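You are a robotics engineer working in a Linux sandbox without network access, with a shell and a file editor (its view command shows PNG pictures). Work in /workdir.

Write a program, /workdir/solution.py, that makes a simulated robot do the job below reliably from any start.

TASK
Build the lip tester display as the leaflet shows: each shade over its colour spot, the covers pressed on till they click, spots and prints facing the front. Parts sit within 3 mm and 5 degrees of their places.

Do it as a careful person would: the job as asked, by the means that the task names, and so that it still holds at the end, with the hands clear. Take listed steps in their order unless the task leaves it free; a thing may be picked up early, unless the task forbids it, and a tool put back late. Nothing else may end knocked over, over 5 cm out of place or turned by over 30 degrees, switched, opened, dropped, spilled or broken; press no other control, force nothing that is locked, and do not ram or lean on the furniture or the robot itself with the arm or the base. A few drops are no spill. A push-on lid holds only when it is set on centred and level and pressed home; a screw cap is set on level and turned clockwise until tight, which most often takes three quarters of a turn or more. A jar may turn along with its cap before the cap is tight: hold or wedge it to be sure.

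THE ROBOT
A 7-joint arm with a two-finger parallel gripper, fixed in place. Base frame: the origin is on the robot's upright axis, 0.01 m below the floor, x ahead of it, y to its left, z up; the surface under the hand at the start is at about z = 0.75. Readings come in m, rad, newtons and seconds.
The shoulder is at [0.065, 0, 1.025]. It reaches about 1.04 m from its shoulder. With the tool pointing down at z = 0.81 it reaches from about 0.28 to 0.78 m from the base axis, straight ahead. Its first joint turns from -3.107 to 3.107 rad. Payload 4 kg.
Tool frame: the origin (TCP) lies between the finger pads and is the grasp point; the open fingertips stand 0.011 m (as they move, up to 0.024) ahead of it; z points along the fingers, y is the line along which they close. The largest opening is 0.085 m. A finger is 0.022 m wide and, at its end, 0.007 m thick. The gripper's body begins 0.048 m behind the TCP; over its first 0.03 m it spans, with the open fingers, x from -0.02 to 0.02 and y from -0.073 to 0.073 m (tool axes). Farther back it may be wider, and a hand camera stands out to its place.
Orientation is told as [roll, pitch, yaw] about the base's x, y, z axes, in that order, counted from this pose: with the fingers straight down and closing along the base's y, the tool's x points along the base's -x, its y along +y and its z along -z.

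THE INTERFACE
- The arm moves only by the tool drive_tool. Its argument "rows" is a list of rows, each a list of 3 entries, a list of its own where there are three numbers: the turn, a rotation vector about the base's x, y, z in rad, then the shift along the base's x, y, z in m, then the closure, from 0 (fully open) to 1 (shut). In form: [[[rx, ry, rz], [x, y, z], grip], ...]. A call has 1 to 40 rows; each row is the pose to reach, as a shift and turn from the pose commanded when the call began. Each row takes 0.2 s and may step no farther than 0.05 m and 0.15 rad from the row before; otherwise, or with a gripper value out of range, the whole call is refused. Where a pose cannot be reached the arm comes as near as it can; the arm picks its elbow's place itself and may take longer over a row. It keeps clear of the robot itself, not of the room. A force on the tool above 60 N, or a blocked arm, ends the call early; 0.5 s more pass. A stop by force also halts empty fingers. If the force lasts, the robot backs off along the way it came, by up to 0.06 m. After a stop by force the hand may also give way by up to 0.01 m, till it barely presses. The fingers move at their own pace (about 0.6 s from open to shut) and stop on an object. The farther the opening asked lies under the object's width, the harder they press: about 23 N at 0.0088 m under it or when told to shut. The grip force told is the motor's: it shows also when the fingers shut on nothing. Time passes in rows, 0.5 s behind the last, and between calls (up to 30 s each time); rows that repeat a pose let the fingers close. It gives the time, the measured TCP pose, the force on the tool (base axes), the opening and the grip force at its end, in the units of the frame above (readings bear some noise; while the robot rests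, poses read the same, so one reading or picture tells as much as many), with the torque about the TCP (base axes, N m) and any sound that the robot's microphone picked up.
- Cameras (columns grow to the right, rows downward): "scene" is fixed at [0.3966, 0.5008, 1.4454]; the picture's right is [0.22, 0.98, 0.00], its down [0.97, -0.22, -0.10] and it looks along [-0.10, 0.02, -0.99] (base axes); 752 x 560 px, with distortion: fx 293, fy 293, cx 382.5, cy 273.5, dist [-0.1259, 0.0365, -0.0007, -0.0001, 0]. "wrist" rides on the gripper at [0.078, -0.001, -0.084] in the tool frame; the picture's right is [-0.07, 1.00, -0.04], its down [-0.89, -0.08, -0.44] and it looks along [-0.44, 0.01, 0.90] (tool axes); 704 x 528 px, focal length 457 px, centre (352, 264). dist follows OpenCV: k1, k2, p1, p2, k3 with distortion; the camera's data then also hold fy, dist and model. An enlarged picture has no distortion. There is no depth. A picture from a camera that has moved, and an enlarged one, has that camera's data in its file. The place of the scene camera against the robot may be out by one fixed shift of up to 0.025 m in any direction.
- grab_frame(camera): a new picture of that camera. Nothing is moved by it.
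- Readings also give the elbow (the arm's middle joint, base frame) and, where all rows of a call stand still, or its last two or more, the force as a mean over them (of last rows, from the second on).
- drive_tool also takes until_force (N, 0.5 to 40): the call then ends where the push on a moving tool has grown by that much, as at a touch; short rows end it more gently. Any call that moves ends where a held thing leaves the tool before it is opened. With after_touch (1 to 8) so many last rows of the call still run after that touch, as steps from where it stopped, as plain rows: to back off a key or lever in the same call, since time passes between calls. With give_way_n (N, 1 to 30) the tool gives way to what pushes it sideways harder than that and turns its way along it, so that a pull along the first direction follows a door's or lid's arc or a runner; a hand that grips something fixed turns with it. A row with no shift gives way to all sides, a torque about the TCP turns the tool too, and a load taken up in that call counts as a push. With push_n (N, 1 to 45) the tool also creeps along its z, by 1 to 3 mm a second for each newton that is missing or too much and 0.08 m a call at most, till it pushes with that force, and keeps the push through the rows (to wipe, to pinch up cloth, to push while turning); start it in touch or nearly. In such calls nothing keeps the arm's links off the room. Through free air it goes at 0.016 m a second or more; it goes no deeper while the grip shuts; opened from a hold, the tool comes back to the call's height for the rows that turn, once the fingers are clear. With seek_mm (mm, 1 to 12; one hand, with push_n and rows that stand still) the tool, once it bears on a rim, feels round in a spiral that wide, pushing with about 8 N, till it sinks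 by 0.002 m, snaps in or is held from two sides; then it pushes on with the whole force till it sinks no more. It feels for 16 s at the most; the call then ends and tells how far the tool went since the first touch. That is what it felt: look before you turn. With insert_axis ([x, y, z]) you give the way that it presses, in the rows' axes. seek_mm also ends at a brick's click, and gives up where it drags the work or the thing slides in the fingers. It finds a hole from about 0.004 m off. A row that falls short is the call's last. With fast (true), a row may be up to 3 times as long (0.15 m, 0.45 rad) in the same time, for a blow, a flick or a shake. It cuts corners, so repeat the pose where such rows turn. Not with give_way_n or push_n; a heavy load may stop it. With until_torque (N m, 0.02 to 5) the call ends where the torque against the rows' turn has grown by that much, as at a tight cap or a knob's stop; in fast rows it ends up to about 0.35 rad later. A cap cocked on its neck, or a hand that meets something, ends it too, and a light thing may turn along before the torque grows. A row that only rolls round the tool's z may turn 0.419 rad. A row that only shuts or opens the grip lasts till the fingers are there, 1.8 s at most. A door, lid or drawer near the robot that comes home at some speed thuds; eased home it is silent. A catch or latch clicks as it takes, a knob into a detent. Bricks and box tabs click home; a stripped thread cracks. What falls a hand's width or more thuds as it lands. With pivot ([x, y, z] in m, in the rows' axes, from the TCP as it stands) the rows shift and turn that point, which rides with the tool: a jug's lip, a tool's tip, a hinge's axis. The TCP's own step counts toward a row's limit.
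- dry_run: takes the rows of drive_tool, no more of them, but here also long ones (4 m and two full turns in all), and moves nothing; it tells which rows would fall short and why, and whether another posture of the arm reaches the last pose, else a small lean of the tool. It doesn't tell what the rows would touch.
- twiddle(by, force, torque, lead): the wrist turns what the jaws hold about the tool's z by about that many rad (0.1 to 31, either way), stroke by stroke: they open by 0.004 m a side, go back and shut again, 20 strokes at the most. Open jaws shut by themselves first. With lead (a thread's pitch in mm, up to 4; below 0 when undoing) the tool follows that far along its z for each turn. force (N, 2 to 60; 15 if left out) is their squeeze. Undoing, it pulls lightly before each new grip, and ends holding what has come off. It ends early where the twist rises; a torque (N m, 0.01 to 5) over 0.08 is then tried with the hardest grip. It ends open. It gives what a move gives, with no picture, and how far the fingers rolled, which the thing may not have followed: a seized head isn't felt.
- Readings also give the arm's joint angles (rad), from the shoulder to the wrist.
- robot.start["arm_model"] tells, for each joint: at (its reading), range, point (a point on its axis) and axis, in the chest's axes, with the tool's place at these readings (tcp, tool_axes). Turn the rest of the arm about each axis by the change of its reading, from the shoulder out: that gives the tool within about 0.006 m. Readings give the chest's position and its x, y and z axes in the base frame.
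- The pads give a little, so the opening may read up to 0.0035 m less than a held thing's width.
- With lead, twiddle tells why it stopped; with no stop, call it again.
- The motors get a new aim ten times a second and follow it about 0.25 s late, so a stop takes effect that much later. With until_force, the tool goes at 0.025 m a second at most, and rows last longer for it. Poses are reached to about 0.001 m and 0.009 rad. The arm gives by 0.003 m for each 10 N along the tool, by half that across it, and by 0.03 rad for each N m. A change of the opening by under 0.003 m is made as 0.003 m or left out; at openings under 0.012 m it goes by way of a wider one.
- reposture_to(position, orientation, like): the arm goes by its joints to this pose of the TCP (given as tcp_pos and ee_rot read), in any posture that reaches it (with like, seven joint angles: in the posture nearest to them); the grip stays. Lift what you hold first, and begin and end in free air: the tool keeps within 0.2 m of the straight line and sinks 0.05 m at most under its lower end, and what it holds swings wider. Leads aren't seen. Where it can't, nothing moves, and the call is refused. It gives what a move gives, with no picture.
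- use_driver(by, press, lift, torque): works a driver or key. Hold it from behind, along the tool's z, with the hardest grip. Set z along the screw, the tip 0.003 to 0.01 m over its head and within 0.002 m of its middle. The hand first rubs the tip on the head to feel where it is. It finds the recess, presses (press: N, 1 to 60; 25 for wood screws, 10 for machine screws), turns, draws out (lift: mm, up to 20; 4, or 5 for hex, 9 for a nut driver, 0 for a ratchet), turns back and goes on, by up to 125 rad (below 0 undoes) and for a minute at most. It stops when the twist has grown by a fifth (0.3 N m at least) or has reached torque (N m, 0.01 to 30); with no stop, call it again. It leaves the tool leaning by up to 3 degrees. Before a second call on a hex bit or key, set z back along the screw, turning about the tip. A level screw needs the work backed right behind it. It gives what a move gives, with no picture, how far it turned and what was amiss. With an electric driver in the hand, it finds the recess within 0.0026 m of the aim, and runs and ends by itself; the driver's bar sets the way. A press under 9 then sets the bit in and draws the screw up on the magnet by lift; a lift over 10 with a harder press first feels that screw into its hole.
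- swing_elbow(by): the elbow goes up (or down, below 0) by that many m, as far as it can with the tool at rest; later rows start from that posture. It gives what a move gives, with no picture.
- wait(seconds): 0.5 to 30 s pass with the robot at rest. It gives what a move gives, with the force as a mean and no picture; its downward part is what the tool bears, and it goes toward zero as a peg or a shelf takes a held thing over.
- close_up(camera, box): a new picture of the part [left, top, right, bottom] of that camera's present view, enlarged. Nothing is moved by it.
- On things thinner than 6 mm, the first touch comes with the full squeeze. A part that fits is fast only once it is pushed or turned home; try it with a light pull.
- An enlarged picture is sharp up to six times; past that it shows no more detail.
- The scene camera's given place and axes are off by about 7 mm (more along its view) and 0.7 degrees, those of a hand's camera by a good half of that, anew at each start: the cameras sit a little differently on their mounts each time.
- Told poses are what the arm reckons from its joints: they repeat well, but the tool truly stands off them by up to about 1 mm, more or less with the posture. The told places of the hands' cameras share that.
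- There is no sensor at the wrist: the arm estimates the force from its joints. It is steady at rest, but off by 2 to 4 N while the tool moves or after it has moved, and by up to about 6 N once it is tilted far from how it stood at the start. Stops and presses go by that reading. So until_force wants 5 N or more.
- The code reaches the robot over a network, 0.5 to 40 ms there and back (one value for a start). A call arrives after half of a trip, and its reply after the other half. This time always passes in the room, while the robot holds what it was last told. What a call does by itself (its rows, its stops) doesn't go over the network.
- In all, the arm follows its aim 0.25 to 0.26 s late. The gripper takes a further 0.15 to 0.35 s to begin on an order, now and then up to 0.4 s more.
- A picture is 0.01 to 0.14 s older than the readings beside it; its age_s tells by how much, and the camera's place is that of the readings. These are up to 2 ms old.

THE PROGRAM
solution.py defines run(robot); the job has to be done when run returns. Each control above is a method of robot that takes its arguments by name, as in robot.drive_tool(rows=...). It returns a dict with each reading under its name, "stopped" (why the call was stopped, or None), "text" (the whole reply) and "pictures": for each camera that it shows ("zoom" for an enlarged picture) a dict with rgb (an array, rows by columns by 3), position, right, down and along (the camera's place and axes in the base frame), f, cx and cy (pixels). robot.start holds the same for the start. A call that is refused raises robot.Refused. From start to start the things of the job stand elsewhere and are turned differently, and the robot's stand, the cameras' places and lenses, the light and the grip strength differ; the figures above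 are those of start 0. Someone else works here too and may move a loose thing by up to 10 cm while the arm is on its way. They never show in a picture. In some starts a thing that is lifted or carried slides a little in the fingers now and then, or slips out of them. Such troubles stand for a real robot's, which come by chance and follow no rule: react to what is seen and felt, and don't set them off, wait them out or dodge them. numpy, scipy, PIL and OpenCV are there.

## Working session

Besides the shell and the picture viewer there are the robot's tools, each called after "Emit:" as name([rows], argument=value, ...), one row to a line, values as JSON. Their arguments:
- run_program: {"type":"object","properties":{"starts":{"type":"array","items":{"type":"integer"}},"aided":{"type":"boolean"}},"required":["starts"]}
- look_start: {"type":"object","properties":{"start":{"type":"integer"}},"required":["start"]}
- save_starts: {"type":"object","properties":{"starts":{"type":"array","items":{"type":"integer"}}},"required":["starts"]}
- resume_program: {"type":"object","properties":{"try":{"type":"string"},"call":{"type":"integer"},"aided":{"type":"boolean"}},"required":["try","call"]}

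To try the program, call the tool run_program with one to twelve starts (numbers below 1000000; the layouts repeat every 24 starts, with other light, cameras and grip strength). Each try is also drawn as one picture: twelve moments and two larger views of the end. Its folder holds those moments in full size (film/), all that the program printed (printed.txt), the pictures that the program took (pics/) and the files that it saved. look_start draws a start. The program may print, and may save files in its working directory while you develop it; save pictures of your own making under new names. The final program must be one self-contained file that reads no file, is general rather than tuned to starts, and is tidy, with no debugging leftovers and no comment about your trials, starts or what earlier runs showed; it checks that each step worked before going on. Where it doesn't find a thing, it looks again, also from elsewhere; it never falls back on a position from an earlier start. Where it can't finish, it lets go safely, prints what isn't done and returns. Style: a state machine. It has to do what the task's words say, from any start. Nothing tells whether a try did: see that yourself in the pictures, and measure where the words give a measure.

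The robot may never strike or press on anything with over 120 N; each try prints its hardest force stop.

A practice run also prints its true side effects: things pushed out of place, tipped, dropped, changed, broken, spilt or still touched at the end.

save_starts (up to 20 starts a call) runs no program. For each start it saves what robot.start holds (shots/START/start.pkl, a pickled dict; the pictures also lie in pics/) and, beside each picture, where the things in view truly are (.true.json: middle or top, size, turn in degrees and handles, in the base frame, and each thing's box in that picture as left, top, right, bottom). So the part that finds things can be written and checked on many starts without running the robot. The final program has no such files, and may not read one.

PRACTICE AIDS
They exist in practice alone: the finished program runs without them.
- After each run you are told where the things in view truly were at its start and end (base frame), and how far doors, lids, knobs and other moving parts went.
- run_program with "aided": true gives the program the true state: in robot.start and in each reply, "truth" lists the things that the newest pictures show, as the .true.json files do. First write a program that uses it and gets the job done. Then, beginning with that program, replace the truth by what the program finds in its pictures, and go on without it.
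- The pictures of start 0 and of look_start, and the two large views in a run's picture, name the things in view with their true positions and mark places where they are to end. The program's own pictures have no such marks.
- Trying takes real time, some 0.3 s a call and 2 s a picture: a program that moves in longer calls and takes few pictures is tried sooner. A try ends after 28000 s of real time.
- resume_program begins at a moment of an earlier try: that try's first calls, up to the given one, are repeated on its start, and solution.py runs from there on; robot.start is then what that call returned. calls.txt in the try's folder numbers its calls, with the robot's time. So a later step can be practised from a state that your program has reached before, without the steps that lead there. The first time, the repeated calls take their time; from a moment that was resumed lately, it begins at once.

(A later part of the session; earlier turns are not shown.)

View /workdir/pics/a.png

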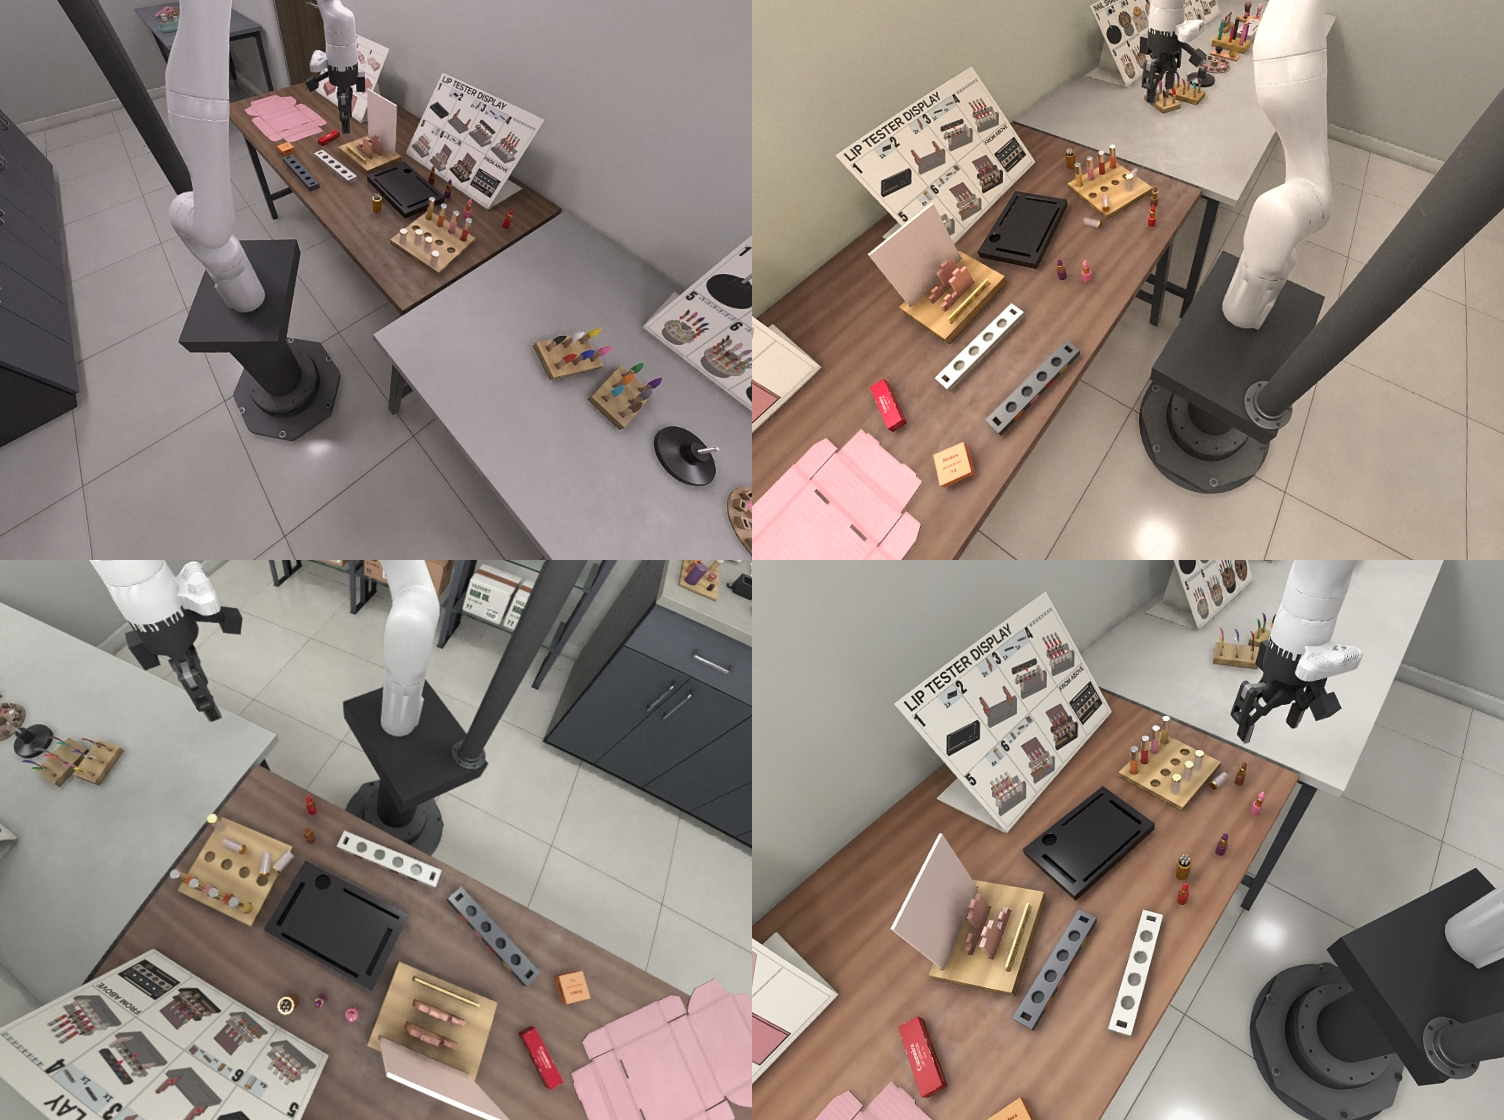

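```bash
mkdir -p /workdir/dev && cd /workdir && cat > dev/lib0.py <<'E'
import time, pickle, os
import numpy as np, cv2
from scipy.spatial.transform import Rotation as Rot
DOWN=np.diag([-1.,1.,-1.]); SH=np.array([.06,0,1.025])
def rv(v): return Rot.from_rotvec(v).as_matrix()
def rz(a): return rv([0,0,a])
def unit(v): v=np.asarray(v,float); return v/np.linalg.norm(v)
def wrap(a): return (a+np.pi)%(2*np.pi)-np.pi
def split(p,R):
    az=np.arctan2(p[1]-SH[1],p[0]-SH[0]); r=np.hypot(p[1]-SH[1],p[0]-SH[0])
    L=rz(-az)@R; ax=np.cross([0,0,-1],L[:,2]); s=np.linalg.norm(ax)
    lean=ax/s*np.arctan2(s,-L[2,2]) if s>1e-9 else np.zeros(3)
    x=rv(-lean)@L[:,0]
    return np.array([az,r,p[2],lean[0],lean[1],np.arctan2(x[1],x[0])])
def join(c):
    return np.array([SH[0]+c[1]*np.cos(c[0]),SH[1]+c[1]*np.sin(c[0]),c[2]]), rz(c[0])@rv([c[3],c[4],0])@rz(c[5]+np.pi)@DOWN
class Arm:
    def __init__(s,robot):
        s.robot=robot; s.grip=0. if robot.start['finger_gap']>.08 else 1.; s.take(robot.start); s.cp,s.cR=s.p.copy(),s.R.copy()
        w=(robot.start.get('pictures') or {}).get('wrist') or robot.grab_frame(camera='wrist')['pictures']['wrist']
        s.camR=s.R.T@np.array([w['right'],w['down'],w['along']]).T; s.camp=s.R.T@(w['position']-s.p); s.w=w
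    def take(s,r):
        s.r=r; s.p=np.array(r['tcp_pos']); s.R=Rot.from_euler('xyz',r['ee_rot']).as_matrix()@DOWN; return r
    def rows(s,poses,**kw):
        for i in range(0,len(poses),40):
            part=poses[i:i+40]
            rows=[[Rot.from_matrix(R@s.cR.T).as_rotvec().tolist(),(p-s.cp).tolist(),s.grip] for p,R in part]
            r=s.take(s.robot.drive_tool(rows=rows,**kw))
            s.cp,s.cR=part[-1]
            if r['stopped'] or 'push_n' in kw:
                s.cp,s.cR=s.p.copy(),s.R.copy(); break
        return r
    def go(s,p,R,**kw):
        a,b=split(s.cp,s.cR),split(p,R); n=1
        while True:
            P=[join(a+(b-a)*i/n) for i in range(n+1)]
            if all(np.linalg.norm(P[i][0]-P[i+1][0])<.045 and Rot.from_matrix(P[i][1]@P[i+1][1].T).magnitude()<.14 for i in range(n)): break
            n+=1
        return s.rows(P[1:],**kw)
    def shift(s,d,step=.03,**kw):
        d=np.array(d,float); n=max(1,int(np.ceil(np.linalg.norm(d)/step)))
        return s.rows([(s.cp+d*(i+1)/n,s.cR) for i in range(n)],**kw)
    def setgrip(s,g):
        s.grip=float(g); return s.rows([(s.cp,s.cR)])
    def home(s):
        az=np.clip(split(s.p,s.R)[0],0,1.2); p,R=join([az,.45,1.1,0,0,0])
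        r=s.take(s.robot.reposture_to(position=p.tolist(),orientation=Rot.from_matrix(R@DOWN).as_euler('xyz').tolist(),like=[az,.33,0,1.3,0,1.5,0]))
        s.cp,s.cR=p,R; return r
    def viewpose(s,target,dist,az,el):
        "camera sits in direction az (from target), el off vertical"
        u=np.array([np.cos(az),np.sin(az),0]); back=u*np.sin(el)+np.array([0,0,np.cos(el)])
        along=-back; right=np.array([u[1],-u[0],0]); C=np.array([right,np.cross(along,right),along]).T
        R=C@s.camR.T; U,_,V=np.linalg.svd(R); R=U@V
        return np.array(target)+back*dist-R@s.camp,R
    def zoom(s,k,c=(352,264),cam='wrist'):
        return s.robot.close_up(camera=cam,box=[c[0]-352/k,c[1]-264/k,c[0]+352/k,c[1]+264/k])['pictures']['zoom']
    def say(s,tag=''):
        r=s.r; print(tag,'t',r['time_s'],'err',np.round((s.p-s.cp)*1e3,1),np.round(Rot.from_matrix(s.R@s.cR.T).as_rotvec(),3),'p',r['tcp_pos'],'q',np.round(r['joint angles'],2),'F',r['contact_force'],'gap',r['finger_gap'],r['gripper_force'],r['stopped'])
E
cat > solution.py <<'E'
import sys; sys.path.insert(0,'/workdir/dev')
from lib0 import *
def run(robot):
    print(os.getcwd(), dir(robot))
    a=Arm(robot); T={t['name']:t for t in robot.start['truth']} if isinstance(robot.start['truth'],list) else robot.start['truth']
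    print(list(T))
    t=time.time(); r=a.home(); print(r['text'],time.time()-t); a.say()
    t=time.time(); r=a.go(*a.viewpose(T['display base']['centre'],.35,.8,.2)); print(r['text'],list(r),type(r['pictures']),time.time()-t); a.say()
    t=time.time(); print(list(r['pictures']),time.time()-t)
    t=time.time(); r=robot.grab_frame(camera='wrist'); print(r['text'],list(r),time.time()-t)
    t=time.time(); z=a.zoom(1.5); print({k:v for k,v in z.items() if k!='rgb'},z['rgb'].shape,time.time()-t)
E
```

```text
(no output)
```

Emit:
run_program(starts=[18], aided=true)

```text
start 18: the program ran to its end; ended at 11 s after 4 calls; force stops 0; side effects: none; picture: runs/005_start18/film.png
truly, at the start (base frame, m): display base middle [0.463, 0.315, 0.762], turned -73.0 degrees; stepped side panel middle [0.384, 0.571, 0.798], turned -166.0 degrees; stepped side panel middle [0.347, 0.562, 0.798], turned 14.0 degrees; lipstick bar middle [0.116, 0.459, 0.759], turned 126.0 degrees; gloss bar middle [0.242, 0.442, 0.759], turned -53.0 degrees; header card middle [0.42, 0.58, 0.853], turned 104.0 degrees; price strip middle [0.312, 0.553, 0.773], turned -76.0 degrees; matt lipstick middle [0.361, 0.194, 0.783], turned 43.0 degrees; matt lipstick middle [0.226, 0.334, 0.783], turned 46.0 degrees; matt lipstick middle [0.624, 0.33, 0.783], turned -54.0 degrees; matt lipstick middle [0.619, 0.417, 0.783], turned -172.0 degrees; sealed lip gloss middle [0.641, 0.187, 0.795], turned -126.0 degrees; sealed lip gloss middle [0.658, 0.148, 0.795], turned -149.0 degrees; sealed lip gloss middle [0.674, 0.11, 0.795], turned 80.0 degrees; sealed lip gloss middle [0.69, 0.072, 0.795], turned -155.0 degrees; wand cup middle [0.392, 0.148, 0.781], turned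 -135.0 degrees
truly, at the end (base frame, m): display base middle [0.463, 0.315, 0.762], turned -73.0 degrees; stepped side panel middle [0.384, 0.571, 0.798], turned -166.0 degrees; stepped side panel middle [0.347, 0.562, 0.798], turned 14.0 degrees; lipstick bar middle [0.116, 0.459, 0.759], turned 126.0 degrees; gloss bar middle [0.242, 0.442, 0.759], turned -53.0 degrees; header card middle [0.42, 0.58, 0.853], turned 104.0 degrees; price strip middle [0.312, 0.553, 0.773], turned -76.0 degrees; matt lipstick middle [0.361, 0.194, 0.783], turned 43.0 degrees; matt lipstick middle [0.226, 0.334, 0.783], turned 46.0 degrees; matt lipstick middle [0.624, 0.33, 0.783], turned -54.0 degrees; matt lipstick middle [0.619, 0.417, 0.783], turned -172.0 degrees; sealed lip gloss middle [0.641, 0.187, 0.795], turned -126.0 degrees; sealed lip gloss middle [0.658, 0.148, 0.795], turned -149.0 degrees; sealed lip gloss middle [0.674, 0.11, 0.795], turned 80.0 degrees; sealed lip gloss middle [0.69, 0.072, 0.795], turned -155.0 degrees; wand cup middle [0.392, 0.148, 0.781], turned -135.0 degrees
/workdir/runs/005_start18 ['Refused', '__class__', '__copy__', '__deepcopy__', '__delattr__', '__dict__', '__dir__', '__doc__', '__eq__', '__firstlineno__', '__format__', '__ge__', '__getattr__', '__getattribute__', '__getstate__', '__gt__', '__hash__', '__init__', '__init_subclass__', '__le__', '__lt__', '__module__', '__ne__', '__new__', '__reduce__', '__reduce_ex__', '__repr__', '__setattr__', '__sizeof__', '__static_attributes__', '__str__', '__subclasshook__', '__weakref__', '_answer', '_n', 'start']
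['display base', 'stepped side panel', 'lipstick bar', 'gloss bar', 'header card', 'price strip', 'matt lipstick', 'sealed lip gloss', 'wand cup']
time_s: 7.7
tcp_pos: [0.5095, 0.0001, 1.0999]
ee_rot: [0.004, 0.002, 3.14]
contact_force: [-1.8, 3.0, 2.4]
torque: [-0.55, -0.2, 0.12]
finger_gap: 0.0851
gripper_force: 0.0
joint angles: [0.021, 0.326, 0.031, 1.288, -0.007, 1.525, 0.009]
elbow: [0.195, -0.0029, 1.4231]
chest position: [-0.0002, 0.0001, 1.0248]
chest axes: [[1.0, 0.0, 0.0], [0.0, 1.0, 0.0], [0.0, 0.0, 1.0]] 3.241119384765625
 t 7.7 err [-0.5  0.1 -0.1] [-0.004 -0.002 -0.002] p [0.5095, 0.0001, 1.0999] q [ 0.02  0.33  0.03  1.29 -0.01  1.52  0.01] F [-1.8, 3.0, 2.4] gap 0.0851 0.0 None
time_s: 10.7
tcp_pos: [0.474, 0.3185, 1.0055]
ee_rot: [0.062, 0.237, -2.318]
contact_force: [0.3, 4.1, 1.6]
torque: [-0.52, 0.04, -0.05]
finger_gap: 0.0851
gripper_force: 0.0
joint angles: [0.494, 0.389, -0.248, 1.552, 0.157, 0.976, 0.03]
elbow: [0.202, 0.0698, 1.415]
joints allow a turn about the tool's z of: [4.014, -3.665]
chest position: [-0.0002, 0.0001, 1.0248]
chest axes: [[1.0, 0.0, 0.0], [0.0, 1.0, 0.0], [0.0, 0.0, 1.0]] ['stopped', 'text', 'time_s', 'tcp_pos', 'ee_rot', 'contact_force', 'torque', 'finger_gap', 'gripper_force', 'joint angles', 'elbow', "joints allow a turn about the tool's z of", 'chest position', 'chest axes', 'truth', 'pictures'] <class 'dict'> 1.532271385192871
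 t 10.7 err [ 0.2 -0.7 -0.1] [ 0.003 -0.001 -0.001] p [0.474, 0.3185, 1.0055] q [ 0.49  0.39 -0.25  1.55  0.16  0.98  0.03] F [0.3, 4.1, 1.6] gap 0.0851 0.0 None
[] 2.6226043701171875e-06
taken ['stopped', 'text', 'taken', 'truth', 'pictures'] 0.5413508415222168
{'position': array([0.5117, 0.3637, 1.1051]), 'right': array([ 7.162e-01, -6.980e-01, -3.000e-04]), 'down': array([-0.6846, -0.7026,  0.1944]), 'along': array([-0.1359, -0.1391, -0.9809]), 'f': 703.0, 'cx': 352.0, 'cy': 264.0, 'age_s': 0.038} (528, 704, 3) 0.4022073745727539
```

```bash
cd /workdir && cat > solution.py <<'E'
import sys; sys.path.insert(0,'/workdir/dev')
from lib0 import *
def run(robot):
    a=Arm(robot); T={t['name']:t['centre'] for t in robot.start['truth']}
    a.home()
    g=np.mean([t['centre'] for t in robot.start['truth'] if 'sealed' in t['name']],0)
    jobs=[('base',T['display base'],.3),('rack',T['stepped side panel'],.26),('wbar',T['lipstick bar'],.26),('gbar',T['gloss bar'],.26),('tray',g+[-.05,-.02,-.02],.26),('lipcup',np.array(T['wand cup'])+[-.015,.023,0],.13)]
    out=[]
    for n,c,w in jobs:
        az0=np.arctan2(c[1],c[0]-.06)
        for daz,el in [(-2.5,.75),(-1.6,.7),(-1.5,.1),(0,.05),(0,.6),(1.5,.1),(1.6,.7),(2.5,.9)]:
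            for d in np.arange(.3,.6,.02):
                p,R=a.viewpose(c,d,az0+daz,el)
                if p[2]>.99: break
            W=p-.31*R[:,2]
            if not .3<np.linalg.norm(W-SH)<.715 or np.hypot(*(W-SH)[:2])<.15 or abs(split(p,R)[5])>2.8: print('skip',n,daz,el); continue
            a.go(p,R); a.say(f'{len(out)} {n} {daz} {el} {d:.2f}')
            z=a.zoom(min(6,528/a.w['f']*d/w)); z['tag']=n; z['p']=a.p; z['R']=a.R; out.append(z)
    pickle.dump(out,open('views.pkl','wb'))
E
```

```text
(no output)
```

Emit:
run_program(starts=[18], aided=true)

```text
start 18: the program ran to its end; ended at 104 s after 90 calls; force stops 0; side effects: none; picture: runs/006_start18/film.png
truly, at the start (base frame, m): display base middle [0.463, 0.315, 0.762], turned -73.0 degrees; stepped side panel middle [0.384, 0.571, 0.798], turned -166.0 degrees; stepped side panel middle [0.347, 0.562, 0.798], turned 14.0 degrees; lipstick bar middle [0.116, 0.459, 0.759], turned 126.0 degrees; gloss bar middle [0.242, 0.442, 0.759], turned -53.0 degrees; header card middle [0.42, 0.58, 0.853], turned 104.0 degrees; price strip middle [0.312, 0.553, 0.773], turned -76.0 degrees; matt lipstick middle [0.361, 0.194, 0.783], turned 43.0 degrees; matt lipstick middle [0.226, 0.334, 0.783], turned 46.0 degrees; matt lipstick middle [0.624, 0.33, 0.783], turned -54.0 degrees; matt lipstick middle [0.619, 0.417, 0.783], turned -172.0 degrees; sealed lip gloss middle [0.641, 0.187, 0.795], turned -126.0 degrees; sealed lip gloss middle [0.658, 0.148, 0.795], turned -149.0 degrees; sealed lip gloss middle [0.674, 0.11, 0.795], turned 80.0 degrees; sealed lip gloss middle [0.69, 0.072, 0.795], turned -155.0 degrees; wand cup middle [0.392, 0.148, 0.781], turned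 -135.0 degrees
truly, at the end (base frame, m): display base middle [0.463, 0.315, 0.762], turned -73.0 degrees; stepped side panel middle [0.384, 0.571, 0.798], turned -166.0 degrees; stepped side panel middle [0.347, 0.562, 0.798], turned 14.0 degrees; lipstick bar middle [0.116, 0.459, 0.759], turned 126.0 degrees; gloss bar middle [0.242, 0.442, 0.759], turned -53.0 degrees; header card middle [0.42, 0.58, 0.853], turned 104.0 degrees; price strip middle [0.312, 0.553, 0.773], turned -76.0 degrees; matt lipstick middle [0.361, 0.194, 0.783], turned 43.0 degrees; matt lipstick middle [0.226, 0.334, 0.783], turned 46.0 degrees; matt lipstick middle [0.624, 0.33, 0.783], turned -54.0 degrees; matt lipstick middle [0.619, 0.417, 0.783], turned -172.0 degrees; sealed lip gloss middle [0.641, 0.187, 0.795], turned -126.0 degrees; sealed lip gloss middle [0.658, 0.148, 0.795], turned -149.0 degrees; sealed lip gloss middle [0.674, 0.11, 0.795], turned 80.0 degrees; sealed lip gloss middle [0.69, 0.072, 0.795], turned -155.0 degrees; wand cup middle [0.392, 0.148, 0.781], turned -135.0 degrees
1.5 0.1 0.34 t 86.9 err [-744.1  447.6    4.2] [0.366 0.037 0.129] p [-0.1369, 0.57, 1.0127] q [ 1.53  1.11 -1.6   0.86  1.26  1.88  2.68] F [-0.9, 1.8, 0.9] gap 0.0851 0.0 None
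32 tray 0 0.05 0.34 t 89.0 err [-733.8  461.3    4.4] [ 0.228  0.462 -0.801] p [-0.1432, 0.5607, 1.0119] q [ 1.51  1.3  -2.07  1.06  1.64  2.04  3.06] F [-0.6, 1.7, 3.3] gap 0.0851 0.0 None
skip tray 0 0.6
33 tray 1.5 0.1 0.34 t 89.7 err [-764.6  464.6    3.5] [-0.147  0.552 -2.275] p [-0.1422, 0.5597, 1.012] q [ 1.5   1.29 -2.07  1.06  1.64  2.04  3.06] F [-0.7, 0.4, 2.7] gap 0.0851 0.1 None
34 tray 1.6 0.7 0.36 t 90.4 err [-733.6  320.5   19.7] [ 0.23  -0.093 -2.449] p [-0.1425, 0.56, 1.0111] q [ 1.5   1.3  -2.08  1.06  1.63  2.04  3.06] F [-0.7, 0.7, 2.9] gap 0.0851 0.0 None
35 tray 2.5 0.9 0.42 t 91.2 err [-564.4  349.9   12.6] [-0.528  0.134  2.875] p [-0.1447, 0.5586, 1.0107] q [ 1.5   1.3  -2.08  1.07  1.63  2.04  3.06] F [-0.2, 4.0, 1.6] gap 0.0851 0.0 None
36 lipcup -2.5 0.75 0.36 t 94.7 err [-490.6  437.7   17.6] [ 0.281 -0.367 -0.522] p [-0.1782, 0.4809, 1.0081] q [ 1.91  0.99 -1.21  1.25  1.42  2.04  0.89] F [-2.6, 2.6, 3.5] gap 0.0851 0.1 None
37 lipcup -1.6 0.7 0.36 t 96.7 err [-491.1  437.3   17.8] [ 0.473 -0.029 -0.511] p [-0.0589, 0.4878, 1.0152] q [ 1.04  0.68 -1.55  2.03  1.51  1.23  1.55] F [-3.4, 0.9, 2.9] gap 0.0851 0.2 None
38 lipcup -1.5 0.1 0.32 t 98.6 err [-491.4  437.6   16.8] [ 0.609 -0.189 -0.283] p [-0.1275, 0.6203, 1.0114] q [ 1.71  1.03 -1.22  0.78  1.34  1.8   2.57] F [-1.1, 0.7, 4.1] gap 0.0851 0.0 None
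39 lipcup 0 0.05 0.32 t 100.7 err [-486.4  450.8   17.3] [ 0.447  0.637 -0.91 ] p [-0.1314, 0.6045, 1.0108] q [ 1.35  1.17 -1.79  1.34  1.61  1.67  3.06] F [-1.5, 0.7, 4.1] gap 0.0851 0.1 None
40 lipcup 0 0.6 0.34 t 101.5 err [-596.6  391.    17.9] [ 0.43   0.08  -1.062] p [-0.1303, 0.6047, 1.011] q [ 1.34  1.17 -1.79  1.34  1.61  1.66  3.06] F [-1.6, 1.7, 2.1] gap 0.0851 0.1 None
41 lipcup 1.5 0.1 0.32 t 102.2 err [-518.7  447.1   16.4] [-0.1    0.914 -2.341] p [-0.1304, 0.6047, 1.011] q [ 1.34  1.17 -1.79  1.34  1.61  1.66  3.06] F [-1.6, 1.7, 2.0] gap 0.0851 0.1 None
42 lipcup 1.6 0.7 0.36 t 102.9 err [-445.3  316.6   13.6] [ 0.41   0.379 -2.65 ] p [-0.1304, 0.6047, 1.011] q [ 1.34  1.17 -1.79  1.34  1.61  1.66  3.06] F [-1.5, 1.8, 2.2] gap 0.0851 0.0 None
43 lipcup 2.5 0.9 0.40 t 103.7 err [-306.2  399.1   19.3] [-0.45  -0.412  2.585] p [-0.1304, 0.6047, 1.011] q [ 1.34  1.17 -1.79  1.34  1.61  1.66  3.06] F [-1.5, 1.7, 1.9] gap 0.0851 0.0 None
```

```bash
cd /workdir && head -36 runs/006_start18/printed.txt | cut -c1-175
```

```text
0 base -2.5 0.75 0.40 t 11.0 err [ 0.1  0.1 -0.3] [ 0.001  0.002 -0.003] p [0.4137, 0.152, 1.0005] q [ 0.28  0.17  0.14  1.88 -0.39  1.05 -1.75] F [0.6, 1.8, 3.7] gap 0.0851 0
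1 base -1.6 0.7 0.38 t 13.1 err [-0.1 -0.2 -0.1] [-0.002  0.001  0.002] p [0.5451, 0.1949, 0.9936] q [ 0.25  0.66 -0.    1.12 -0.22  1.52 -1.13] F [-1.1, 2.5, 2.9] gap 0.0851 
2 base -1.5 0.1 0.34 t 14.6 err [ 0.7 -0.   0.8] [ 0.003 -0.008 -0.003] p [0.4502, 0.3228, 0.9963] q [ 0.96  0.57  0.13  1.3   0.26  1.38 -1.74] F [-0.8, 1.9, 0.8] gap 0.0851 
3 base 0 0.05 0.34 t 17.3 err [-0.1 -0.2  0.9] [ 0.001 -0.002  0.001] p [0.4449, 0.2947, 0.9954] q [ 0.49  0.24 -0.26  1.85  0.22  0.69 -0.19] F [-0.2, 4.7, 0.7] gap 0.0851 0.
skip base 0 0.6
4 base 1.5 0.1 0.34 t 20.1 err [ 0.1  0.3 -0. ] [ 0.002 -0.001  0.003] p [0.4754, 0.3056, 0.9955] q [-0.02  0.64 -0.8   1.38  0.12  1.2   1.49] F [-1.2, 1.0, 3.2] gap 0.0851 0
5 base 1.6 0.7 0.38 t 21.8 err [-0.4 -0.2  0.8] [-0.003  0.001 -0.002] p [0.3735, 0.4297, 0.9945] q [ 0.81  0.66 -0.55  1.21  0.58  1.47  0.92] F [0.8, -0.1, 3.2] gap 0.0851 0
6 base 2.5 0.9 0.44 t 23.9 err [ 0.  -0.3 -0.3] [0.004 0.002 0.003] p [0.2275, 0.3144, 0.9972] q [ 0.72  0.13 -0.82  2.05  0.67  1.01  1.3 ] F [-0.1, 0.1, 3.8] gap 0.0851 0.1 
7 rack -2.5 0.75 0.34 t 31.3 err [-0.3  0.1 -0.5] [ 0.     0.002 -0.002] p [0.3638, 0.4337, 0.9924] q [ 0.77  0.47 -0.04  1.48 -0.31  1.08 -2.04] F [-1.7, 1.9, 1.2] gap 0.0851
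skip rack -1.6 0.7
8 rack -1.5 0.1 0.30 t 33.9 err [-0.6  0.5 -0.3] [-0.001 -0.003  0.001] p [0.3271, 0.5655, 0.9914] q [ 1.29  0.91  0.01  0.66  0.32  1.67 -1.66] F [1.3, 0.2, 0.6] gap 0.0851 0
9 rack 0 0.05 0.30 t 36.6 err [-0.1 -0.3 -0.2] [ 0.001 -0.003  0.007] p [0.3382, 0.5341, 0.9903] q [ 0.84  0.53 -0.46  1.47  0.44  0.84 -0.31] F [-0.8, 3.4, 3.3] gap 0.0851 0.
skip rack 0 0.6
10 rack 1.5 0.1 0.30 t 39.5 err [-0.6  0.2 -0.3] [0.005 0.002 0.005] p [0.3651, 0.5566, 0.9914] q [ 0.61  0.97 -0.94  0.82  0.41  1.47  1.39] F [-1.9, 1.6, 1.8] gap 0.0851 0.1
11 rack 1.6 0.7 0.34 t 41.8 err [ 1.3 -0.2  0.2] [ 0.002 -0.    -0.005] p [0.2423, 0.6174, 0.9993] q [ 1.24  0.96 -0.66  0.62  0.79  1.72  1.15] F [-0.5, 3.4, 2.7] gap 0.0851 
12 rack 2.5 0.9 0.38 t 43.9 err [ 1.1 -0.9 -0.5] [-0.003  0.    -0.   ] p [0.1769, 0.4822, 0.9957] q [ 0.92  0.48 -0.94  1.74  0.94  1.12  1.43] F [-1.0, 3.1, 1.6] gap 0.0851 
13 wbar -2.5 0.75 0.40 t 52.0 err [ 0.8 -0.1 -0.3] [ 0.    -0.001 -0.002] p [0.1973, 0.3087, 0.9975] q [ 0.58  0.09 -0.3   1.99 -0.34  1.03 -1.73] F [-1.3, 2.3, 2.4] gap 0.085
14 wbar -1.6 0.7 0.38 t 54.1 err [ 0.4  0.3 -0.5] [0.001 0.003 0.   ] p [0.2594, 0.4327, 0.9902] q [ 0.76  0.6  -0.42  1.31 -0.    1.41 -1.25] F [-2.0, 0.5, 0.9] gap 0.0851 0.
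15 wbar -1.5 0.1 0.34 t 55.8 err [-0.4  0.6  0.1] [ 0.    -0.001  0.001] p [0.1005, 0.4556, 0.9926] q [ 1.48  0.5  -0.35  1.47  0.48  1.38 -1.96] F [-0.5, 3.6, 0.2] gap 0.0851
16 wbar 0 0.05 0.34 t 58.6 err [ 0.4  0.1 -0.1] [ 0.004 -0.001 -0.001] p [0.118, 0.4322, 0.9914] q [ 0.85  0.18 -0.73  1.98  0.36  0.67 -0.33] F [-2.9, 4.1, 2.8] gap 0.0851 0.
17 wbar 0 0.6 0.38 t 60.6 err [-0.7  0.1 -0.6] [-0.003  0.     0.003] p [0.1348, 0.5791, 1.0035] q [ 1.35  0.9  -0.43  0.65  0.37  1.81 -0.12] F [-1.1, 0.1, 2.1] gap 0.0851 0.
18 wbar 1.5 0.1 0.34 t 63.6 err [0.2 0.2 0.5] [ 0.004  0.004 -0.   ] p [0.1317, 0.4611, 0.993] q [ 0.55  0.64 -1.08  1.55  0.25  1.15  1.37] F [-0.2, 5.1, 1.2] gap 0.0851 0.1 
19 wbar 1.6 0.7 0.38 t 65.1 err [-0.4 -0.2  0.5] [-0.001 -0.003  0.002] p [-0.0287, 0.477, 0.9912] q [ 1.48  0.62 -0.78  1.4   0.66  1.46  0.77] F [-0.3, 2.3, 3.2] gap 0.0851 
20 wbar 2.5 0.9 0.44 t 68.9 err [-0.1 17.4 -0.4] [-0.007  0.025 -0.081] p [-0.0503, 0.3095, 0.9941] q [ 1.31  0.92 -1.92  2.08  1.08  1.9   0.45] F [-2.7, 3.1, 3.2] gap 0.0851
21 gbar -2.5 0.75 0.40 t 69.8 err [-320.    39.1   -3.1] [ 0.117  0.037 -1.263] p [-0.0403, 0.3149, 0.9947] q [ 1.22  0.86 -1.89  2.07  1.07  1.81  0.38] F [-2.4, 1.1, 3.3] ga
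22 gbar -1.6 0.7 0.38 t 70.6 err [-413.2  -63.5    3.8] [ 0.163  0.101 -2.159] p [-0.0405, 0.3149, 0.9945] q [ 1.22  0.87 -1.9   2.07  1.07  1.81  0.38] F [-2.7, 1.2, 3.2] gap
23 gbar -1.5 0.1 0.34 t 72.1 err [-383.4  -72.6    3.4] [ 1.193 -0.191 -1.824] p [-0.157, 0.3695, 0.9959] q [ 1.93  0.86 -1.11  1.42  1.02  1.98  0.86] F [1.2, 1.9, 3.3] gap 0
24 gbar 0 0.05 0.34 t 74.2 err [-387.5  -59.2    3.4] [ 0.711  1.244 -2.466] p [-0.1512, 0.3564, 0.9949] q [ 1.64  0.81 -1.57  1.97  1.29  1.78  1.11] F [-1.4, 2.9, 3.7] gap 0
25 gbar 0 0.6 0.38 t 75.6 err [-387.9  -58.9    3.7] [ 0.134 -0.158 -2.841] p [-0.0952, 0.4936, 1.0078] q [ 1.32  1.09 -1.74  1.31  1.23  1.87  1.94] F [-2.0, 1.2, 2.2] gap 0.
26 gbar 1.5 0.1 0.34 t 78.6 err [-387.6  -59.     3.2] [-1.08   0.748 -2.535] p [-0.1301, 0.3807, 0.9957] q [ 0.99  1.39 -2.25  2.1   1.38  1.52  2.93] F [0.1, 3.6, 1.5] gap 0
27 gbar 1.6 0.7 0.38 t 80.3 err [-336.8  -74.3    4. ] [ 0.145  0.151 -2.896] p [-0.229, 0.4236, 0.9947] q [ 1.58  1.4  -2.23  1.51  1.51  2.05  3.06] F [-0.3, 3.0, 2.8] gap 0
28 gbar 2.5 0.9 0.44 t 81.1 err [-270.9   88.3   -0.5] [-0.315 -0.247  2.477] p [-0.2335, 0.4136, 0.994] q [ 1.59  1.4  -2.22  1.53  1.5   2.05  3.06] F [-2.2, 2.3, 2.6] gap 0
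29 tray -2.5 0.75 0.38 t 84.3 err [-617.9  430.1   -3.5] [ 0.28  -0.226  0.956] p [-0.1108, 0.4263, 0.9957] q [ 1.18  1.05 -1.94  2.13  1.57  1.66  1.64] F [-1.6, 2.6, 2.2] ga
30 tray -1.6 0.7 0.36 t 85.1 err [-743.7  448.4    4.2] [ 0.386 -0.069  0.069] p [-0.1109, 0.4262, 0.9956] q [ 1.18  1.05 -1.94  2.13  1.57  1.66  1.64] F [-1.5, 2.5, 2.3] gap
31 tray -1.5 0.1 0.34 t 86.9 err [-744.1  447.6    4.2] [0.366 0.037 0.129] p [-0.1369, 0.57, 1.0127] q [ 1.53  1.11 -1.6   0.86  1.26  1.88  2.68] F [-0.9, 1.8, 0.9] gap 0.08
32 tray 0 0.05 0.34 t 89.0 err [-733.8  461.3    4.4] [ 0.228  0.462 -0.801] p [-0.1432, 0.5607, 1.0119] q [ 1.51  1.3  -2.07  1.06  1.64  2.04  3.06] F [-0.6, 1.7, 3.3] gap 0
```

```bash
cd /workdir && cat > dev/mont.py <<'E'
import cv2,numpy as np
def mont(ims,path,cols=3,scale=1.,labels=None,rgb=True):
    h=max(i.shape[0] for i in ims); w=max(i.shape[1] for i in ims); out=[]
    for k,i in enumerate(ims):
        if i.ndim==2: i=np.dstack([i]*3)
        c=np.zeros((h,w,3),np.uint8); c[:i.shape[0],:i.shape[1]]=i[:,:,::-1] if rgb else i
        c=cv2.resize(c,None,fx=scale,fy=scale,interpolation=cv2.INTER_AREA) if scale!=1 else c
        if labels is not None: cv2.putText(c,str(labels[k]),(4,16),0,.55,(0,0,0),3); cv2.putText(c,str(labels[k]),(4,16),0,.55,(0,255,255),1)
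        out.append(c)
    while len(out)%cols: out.append(np.zeros_like(out[0]))
    cv2.imwrite(path,np.vstack([np.hstack(out[i:i+cols]) for i in range(0,len(out),cols)]))
E
python3 -c "
import sys,pickle; sys.path.insert(0,'dev')
from mont import *
V=pickle.load(open('runs/006_start18/views.pkl','rb'))
k=[0,3,5,7,9,11,12,16,17]
mont([V[i]['rgb'] for i in k],'pics/a.png',3,.75,k)"
```

```text
(no output)
```

View /workdir/pics/a.png

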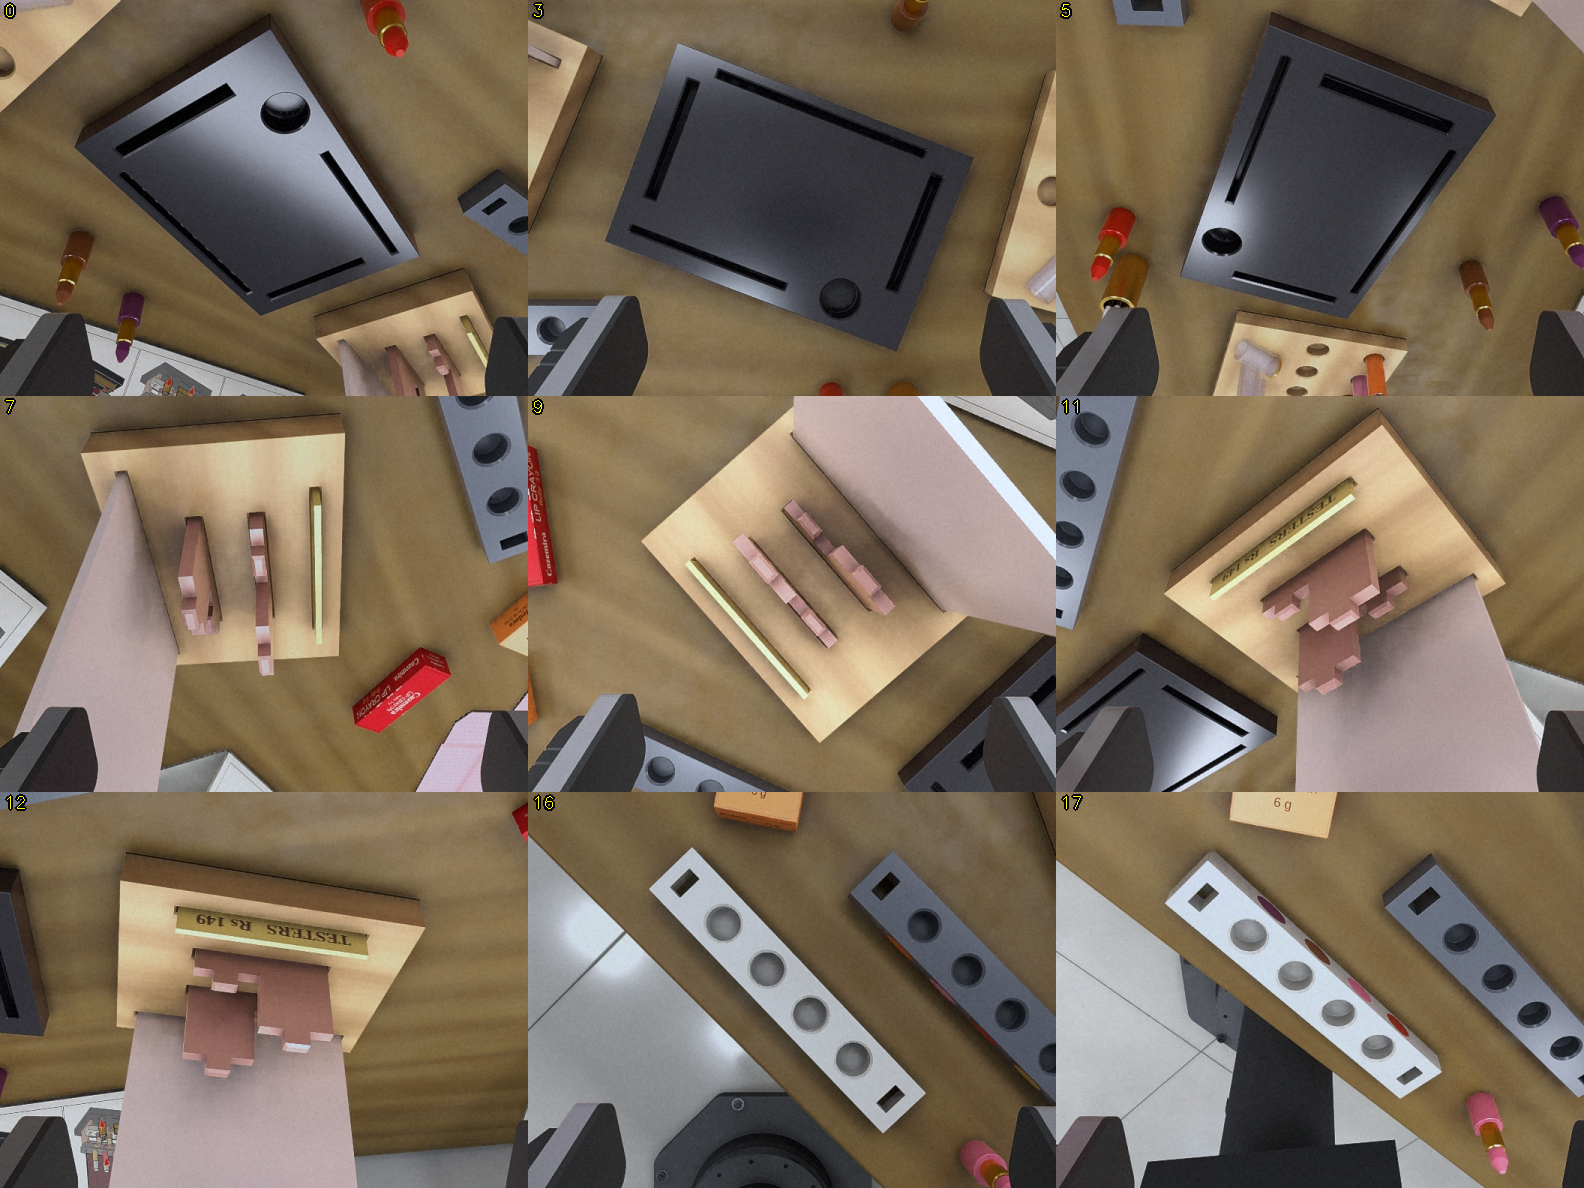

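```bash
cd /workdir && cat > dev/vis0.py <<'E'
import numpy as np, cv2, pickle
from scipy.optimize import least_squares
from lib0 import rv, rz, unit
from mont import mont
class View:
    def __init__(s,pic,mount=np.zeros(6)):
        s.rgb=pic['rgb']; s.p0=np.array(pic['position'],float); C=np.array([pic['right'],pic['down'],pic['along']]).T
        U,_,V=np.linalg.svd(C); s.C0=U@V; s.f=pic['f']; s.c=np.array([pic['cx'],pic['cy']])-.5; s.set(mount)
        s.img=cv2.GaussianBlur(np.sqrt(s.rgb.astype(np.float32)+6)*16,(0,0),.7)
    def set(s,m): s.p=s.p0+s.C0@m[:3]; s.C=s.C0@rv(m[3:6])
    def proj(s,P):
        Q=(np.asarray(P)-s.p)@s.C; return Q[...,:2]/Q[...,2:]*s.f+s.c
    def ortho(s,o,ex,ey,w,h,res):
        u,v=np.meshgrid((np.arange(int(w/res))+.5)*res-w/2,h/2-(np.arange(int(h/res))+.5)*res)
        uv=s.proj(o+u[...,None]*ex+v[...,None]*ey).astype(np.float32)
        return cv2.remap(s.rgb,uv[...,0],uv[...,1],cv2.INTER_CUBIC)
def grid(im,res_mm,step=10):
    im=im.copy(); h,w=im.shape[:2]; o=im.copy()
    for k in range(-30,31):
        x=int(round(w/2+k*step/res_mm)); y=int(round(h/2-k*step/res_mm)); c=(255,0,0) if k==0 else (0,255,0) if k%5==0 else (0,200,255)
        cv2.line(o,(x,0),(x,h),c,1); cv2.line(o,(0,y),(w,y),c,1)
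    return cv2.addWeighted(im,.7,o,.3,0)
def seg(a,b,n,n1=(0,0,1),n2=None):
    a,b=np.array(a,float),np.array(b,float); t=(np.arange(n)+1)/(n+1)
    return np.hstack([a+t[:,None]*(b-a),np.tile(np.r_[unit(b-a),n1,n1 if n2 is None else n2],(n,1))])
def rect(cx,cy,w,h,z,nx,ny):
    x0,x1,y0,y1=cx-w/2,cx+w/2,cy-h/2,cy+h/2
    return np.vstack([seg((x0,y0,z),(x1,y0,z),nx),seg((x1,y1,z),(x0,y1,z),nx),seg((x1,y0,z),(x1,y1,z),ny),seg((x0,y1,z),(x0,y0,z),ny)])
def circ(cx,cy,r,z,n):
    a=np.arange(n)*2*np.pi/n; o=np.zeros(n)
    return np.c_[cx+r*np.cos(a),cy+r*np.sin(a),o+z,-np.sin(a),np.cos(a),o,o,o,o+1,o,o,o+1]
def place(E,x,y,z,yaw,s=1e-3):
    R=rz(yaw); return np.hstack([E[:,:3]@R.T*s+[x,y,z],E[:,3:6]@R.T,E[:,6:9]@R.T,E[:,9:12]@R.T])
def search(v,E,rng):
    P=E[:,:3]; d=v.p-P; d/=np.linalg.norm(d,axis=1)[:,None]
    uv=v.proj(P); t=v.proj(P+E[:,3:6]*1e-4)-uv; t/=np.linalg.norm(t,axis=1)[:,None]+1e-12; n=np.c_[-t[:,1],t[:,0]]
    k=int(np.ceil(max(2.5,rng*v.f/np.linalg.norm(v.p-P.mean(0))))); o=np.arange(-k-2,k+3)
    prof=0
    for j in (-2,-1,0,1,2):
        q=(uv[:,None]+o[None,:,None]*n[:,None]+j*t[:,None]).astype(np.float32)
        prof=prof+cv2.remap(v.img,q[...,0],q[...,1],cv2.INTER_LINEAR,borderMode=cv2.BORDER_REPLICATE)/5
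    g=np.linalg.norm(prof[:,2:]-prof[:,:-2],axis=2)/2; oo=o[2:-2]; m=g[:,1:-1]
    sc=np.where((m>=g[:,:-2])&(m>=g[:,2:]),m,0)*np.exp(-.5*(oo/(.7*k))**2); i=sc.argmax(1); r=np.arange(len(P))
    a,b,c=g[r,i],g[r,i+1],g[r,i+2]; off=oo[i]+np.clip(.5*(a-c)/np.minimum(a-2*b+c,-1e-6),-.5,.5)
    h,w=v.rgb.shape[:2]
    ok=(sc[r,i]>0)&(b>3)&(np.maximum((d*E[:,6:9]).sum(1),(d*E[:,9:12]).sum(1))>.08)&(uv[:,0]>3)&(uv[:,1]>3)&(uv[:,0]<w-4)&(uv[:,1]<h-4)
    return np.flatnonzero(ok),(uv+off[:,None]*n)[ok],n[ok]
def fit(views,model,x,sig,mount=None,rngs=(.008,.005,.003,.002,.001,.001),free=False):
    x0=np.r_[x,mount]; sig=np.r_[sig,[.01]*6 if free else [1e-9]*6]; act=sig>1e-8; x=x0.copy()
    for rng in rngs:
        for v in views: v.set(x[-6:])
        M=[search(v,model(x[:-6],v),rng) for v in views]
        def res(u):
            y=x0.copy(); y[act]+=u*sig[act]; out=[]
            for v,(i,q,n) in zip(views,M):
                v.set(y[-6:]); out.append(((v.proj(model(y[:-6],v)[i,:3])-q)*n).sum(1))
            return np.concatenate(out+[u*.3])
        r=least_squares(res,((x-x0)/np.maximum(sig,1e-9))[act],loss='cauchy',f_scale=max(.6,rng*500),max_nfev=12); x[act]=x0[act]+r.x*sig[act]
    for v in views: v.set(x[-6:])
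    return x[:-6],x[-6:],np.median(abs(r.fun))
def draw(v,E):
    im=v.rgb.copy()
    for u in v.proj(E[:,:3]): cv2.circle(im,(int(u[0]*16),int(u[1]*16)),12,(0,255,0),-1,cv2.LINE_AA,4)
    return im
E
cat > dev/t1.py <<'E'
from vis0 import *
V=[View(p) for p in pickle.load(open('/workdir/runs/006_start18/views.pkl','rb'))[:20]]
m=lambda x,v: place(rect(0,0,230*x[4],154*x[5],0,30,20),*x[:4])
x,mt,e=fit(V[:7],m,[.463,.315,.774,np.radians(-73),.987,.987],[.01,.01,.01,.03,.02,.02],np.zeros(6),free=True)
print(x,mt,e); np.save('/workdir/dev/mt18.npy',mt); s=x[4]
for v in V: v.set(mt)
R=rz(x[3]); a=grid(np.clip(V[3].ortho(x[:3],R[:,0]*s,R[:,1]*s,.25,.18,.00033)*2.,0,255).astype(np.uint8),.33)
R=rz(np.radians(126)); b=grid(V[16].ortho(np.array([.116,.459,.768]),R[:,0]*s,R[:,1]*s,.25,.06,.00033),.33)
b2=grid(V[17].ortho(np.array([.116,.459,.759])-R[:,1]*.019*s,R[:,0]*s,R[:,2]*s,.25,.06,.00033),.33)
R=rz(np.radians(14)); c=grid(V[12].ortho(np.array([.347,.562,.798]),R[:,1]*s,R[:,2]*s,.25/2,.18/2*1.1,.00033/2),.33/2)
R=rz(np.radians(-76)); d=grid(V[8].ortho(np.array([.3655,.5665,.775]),R[:,0]*s,R[:,1]*s,.25,.19,.00033),.33)
mont([a,np.vstack([b,b2]),c,d],'/workdir/pics/a.png',2)
E
cd dev; python3 t1.py
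```

```text
[ 0.4618189   0.31461053  0.77244543 -1.27375575  0.96720386  0.96560529] [-0.00104749  0.00329412  0.01309453  0.00790319  0.00692689  0.00273582] 0.25871328874870136
```

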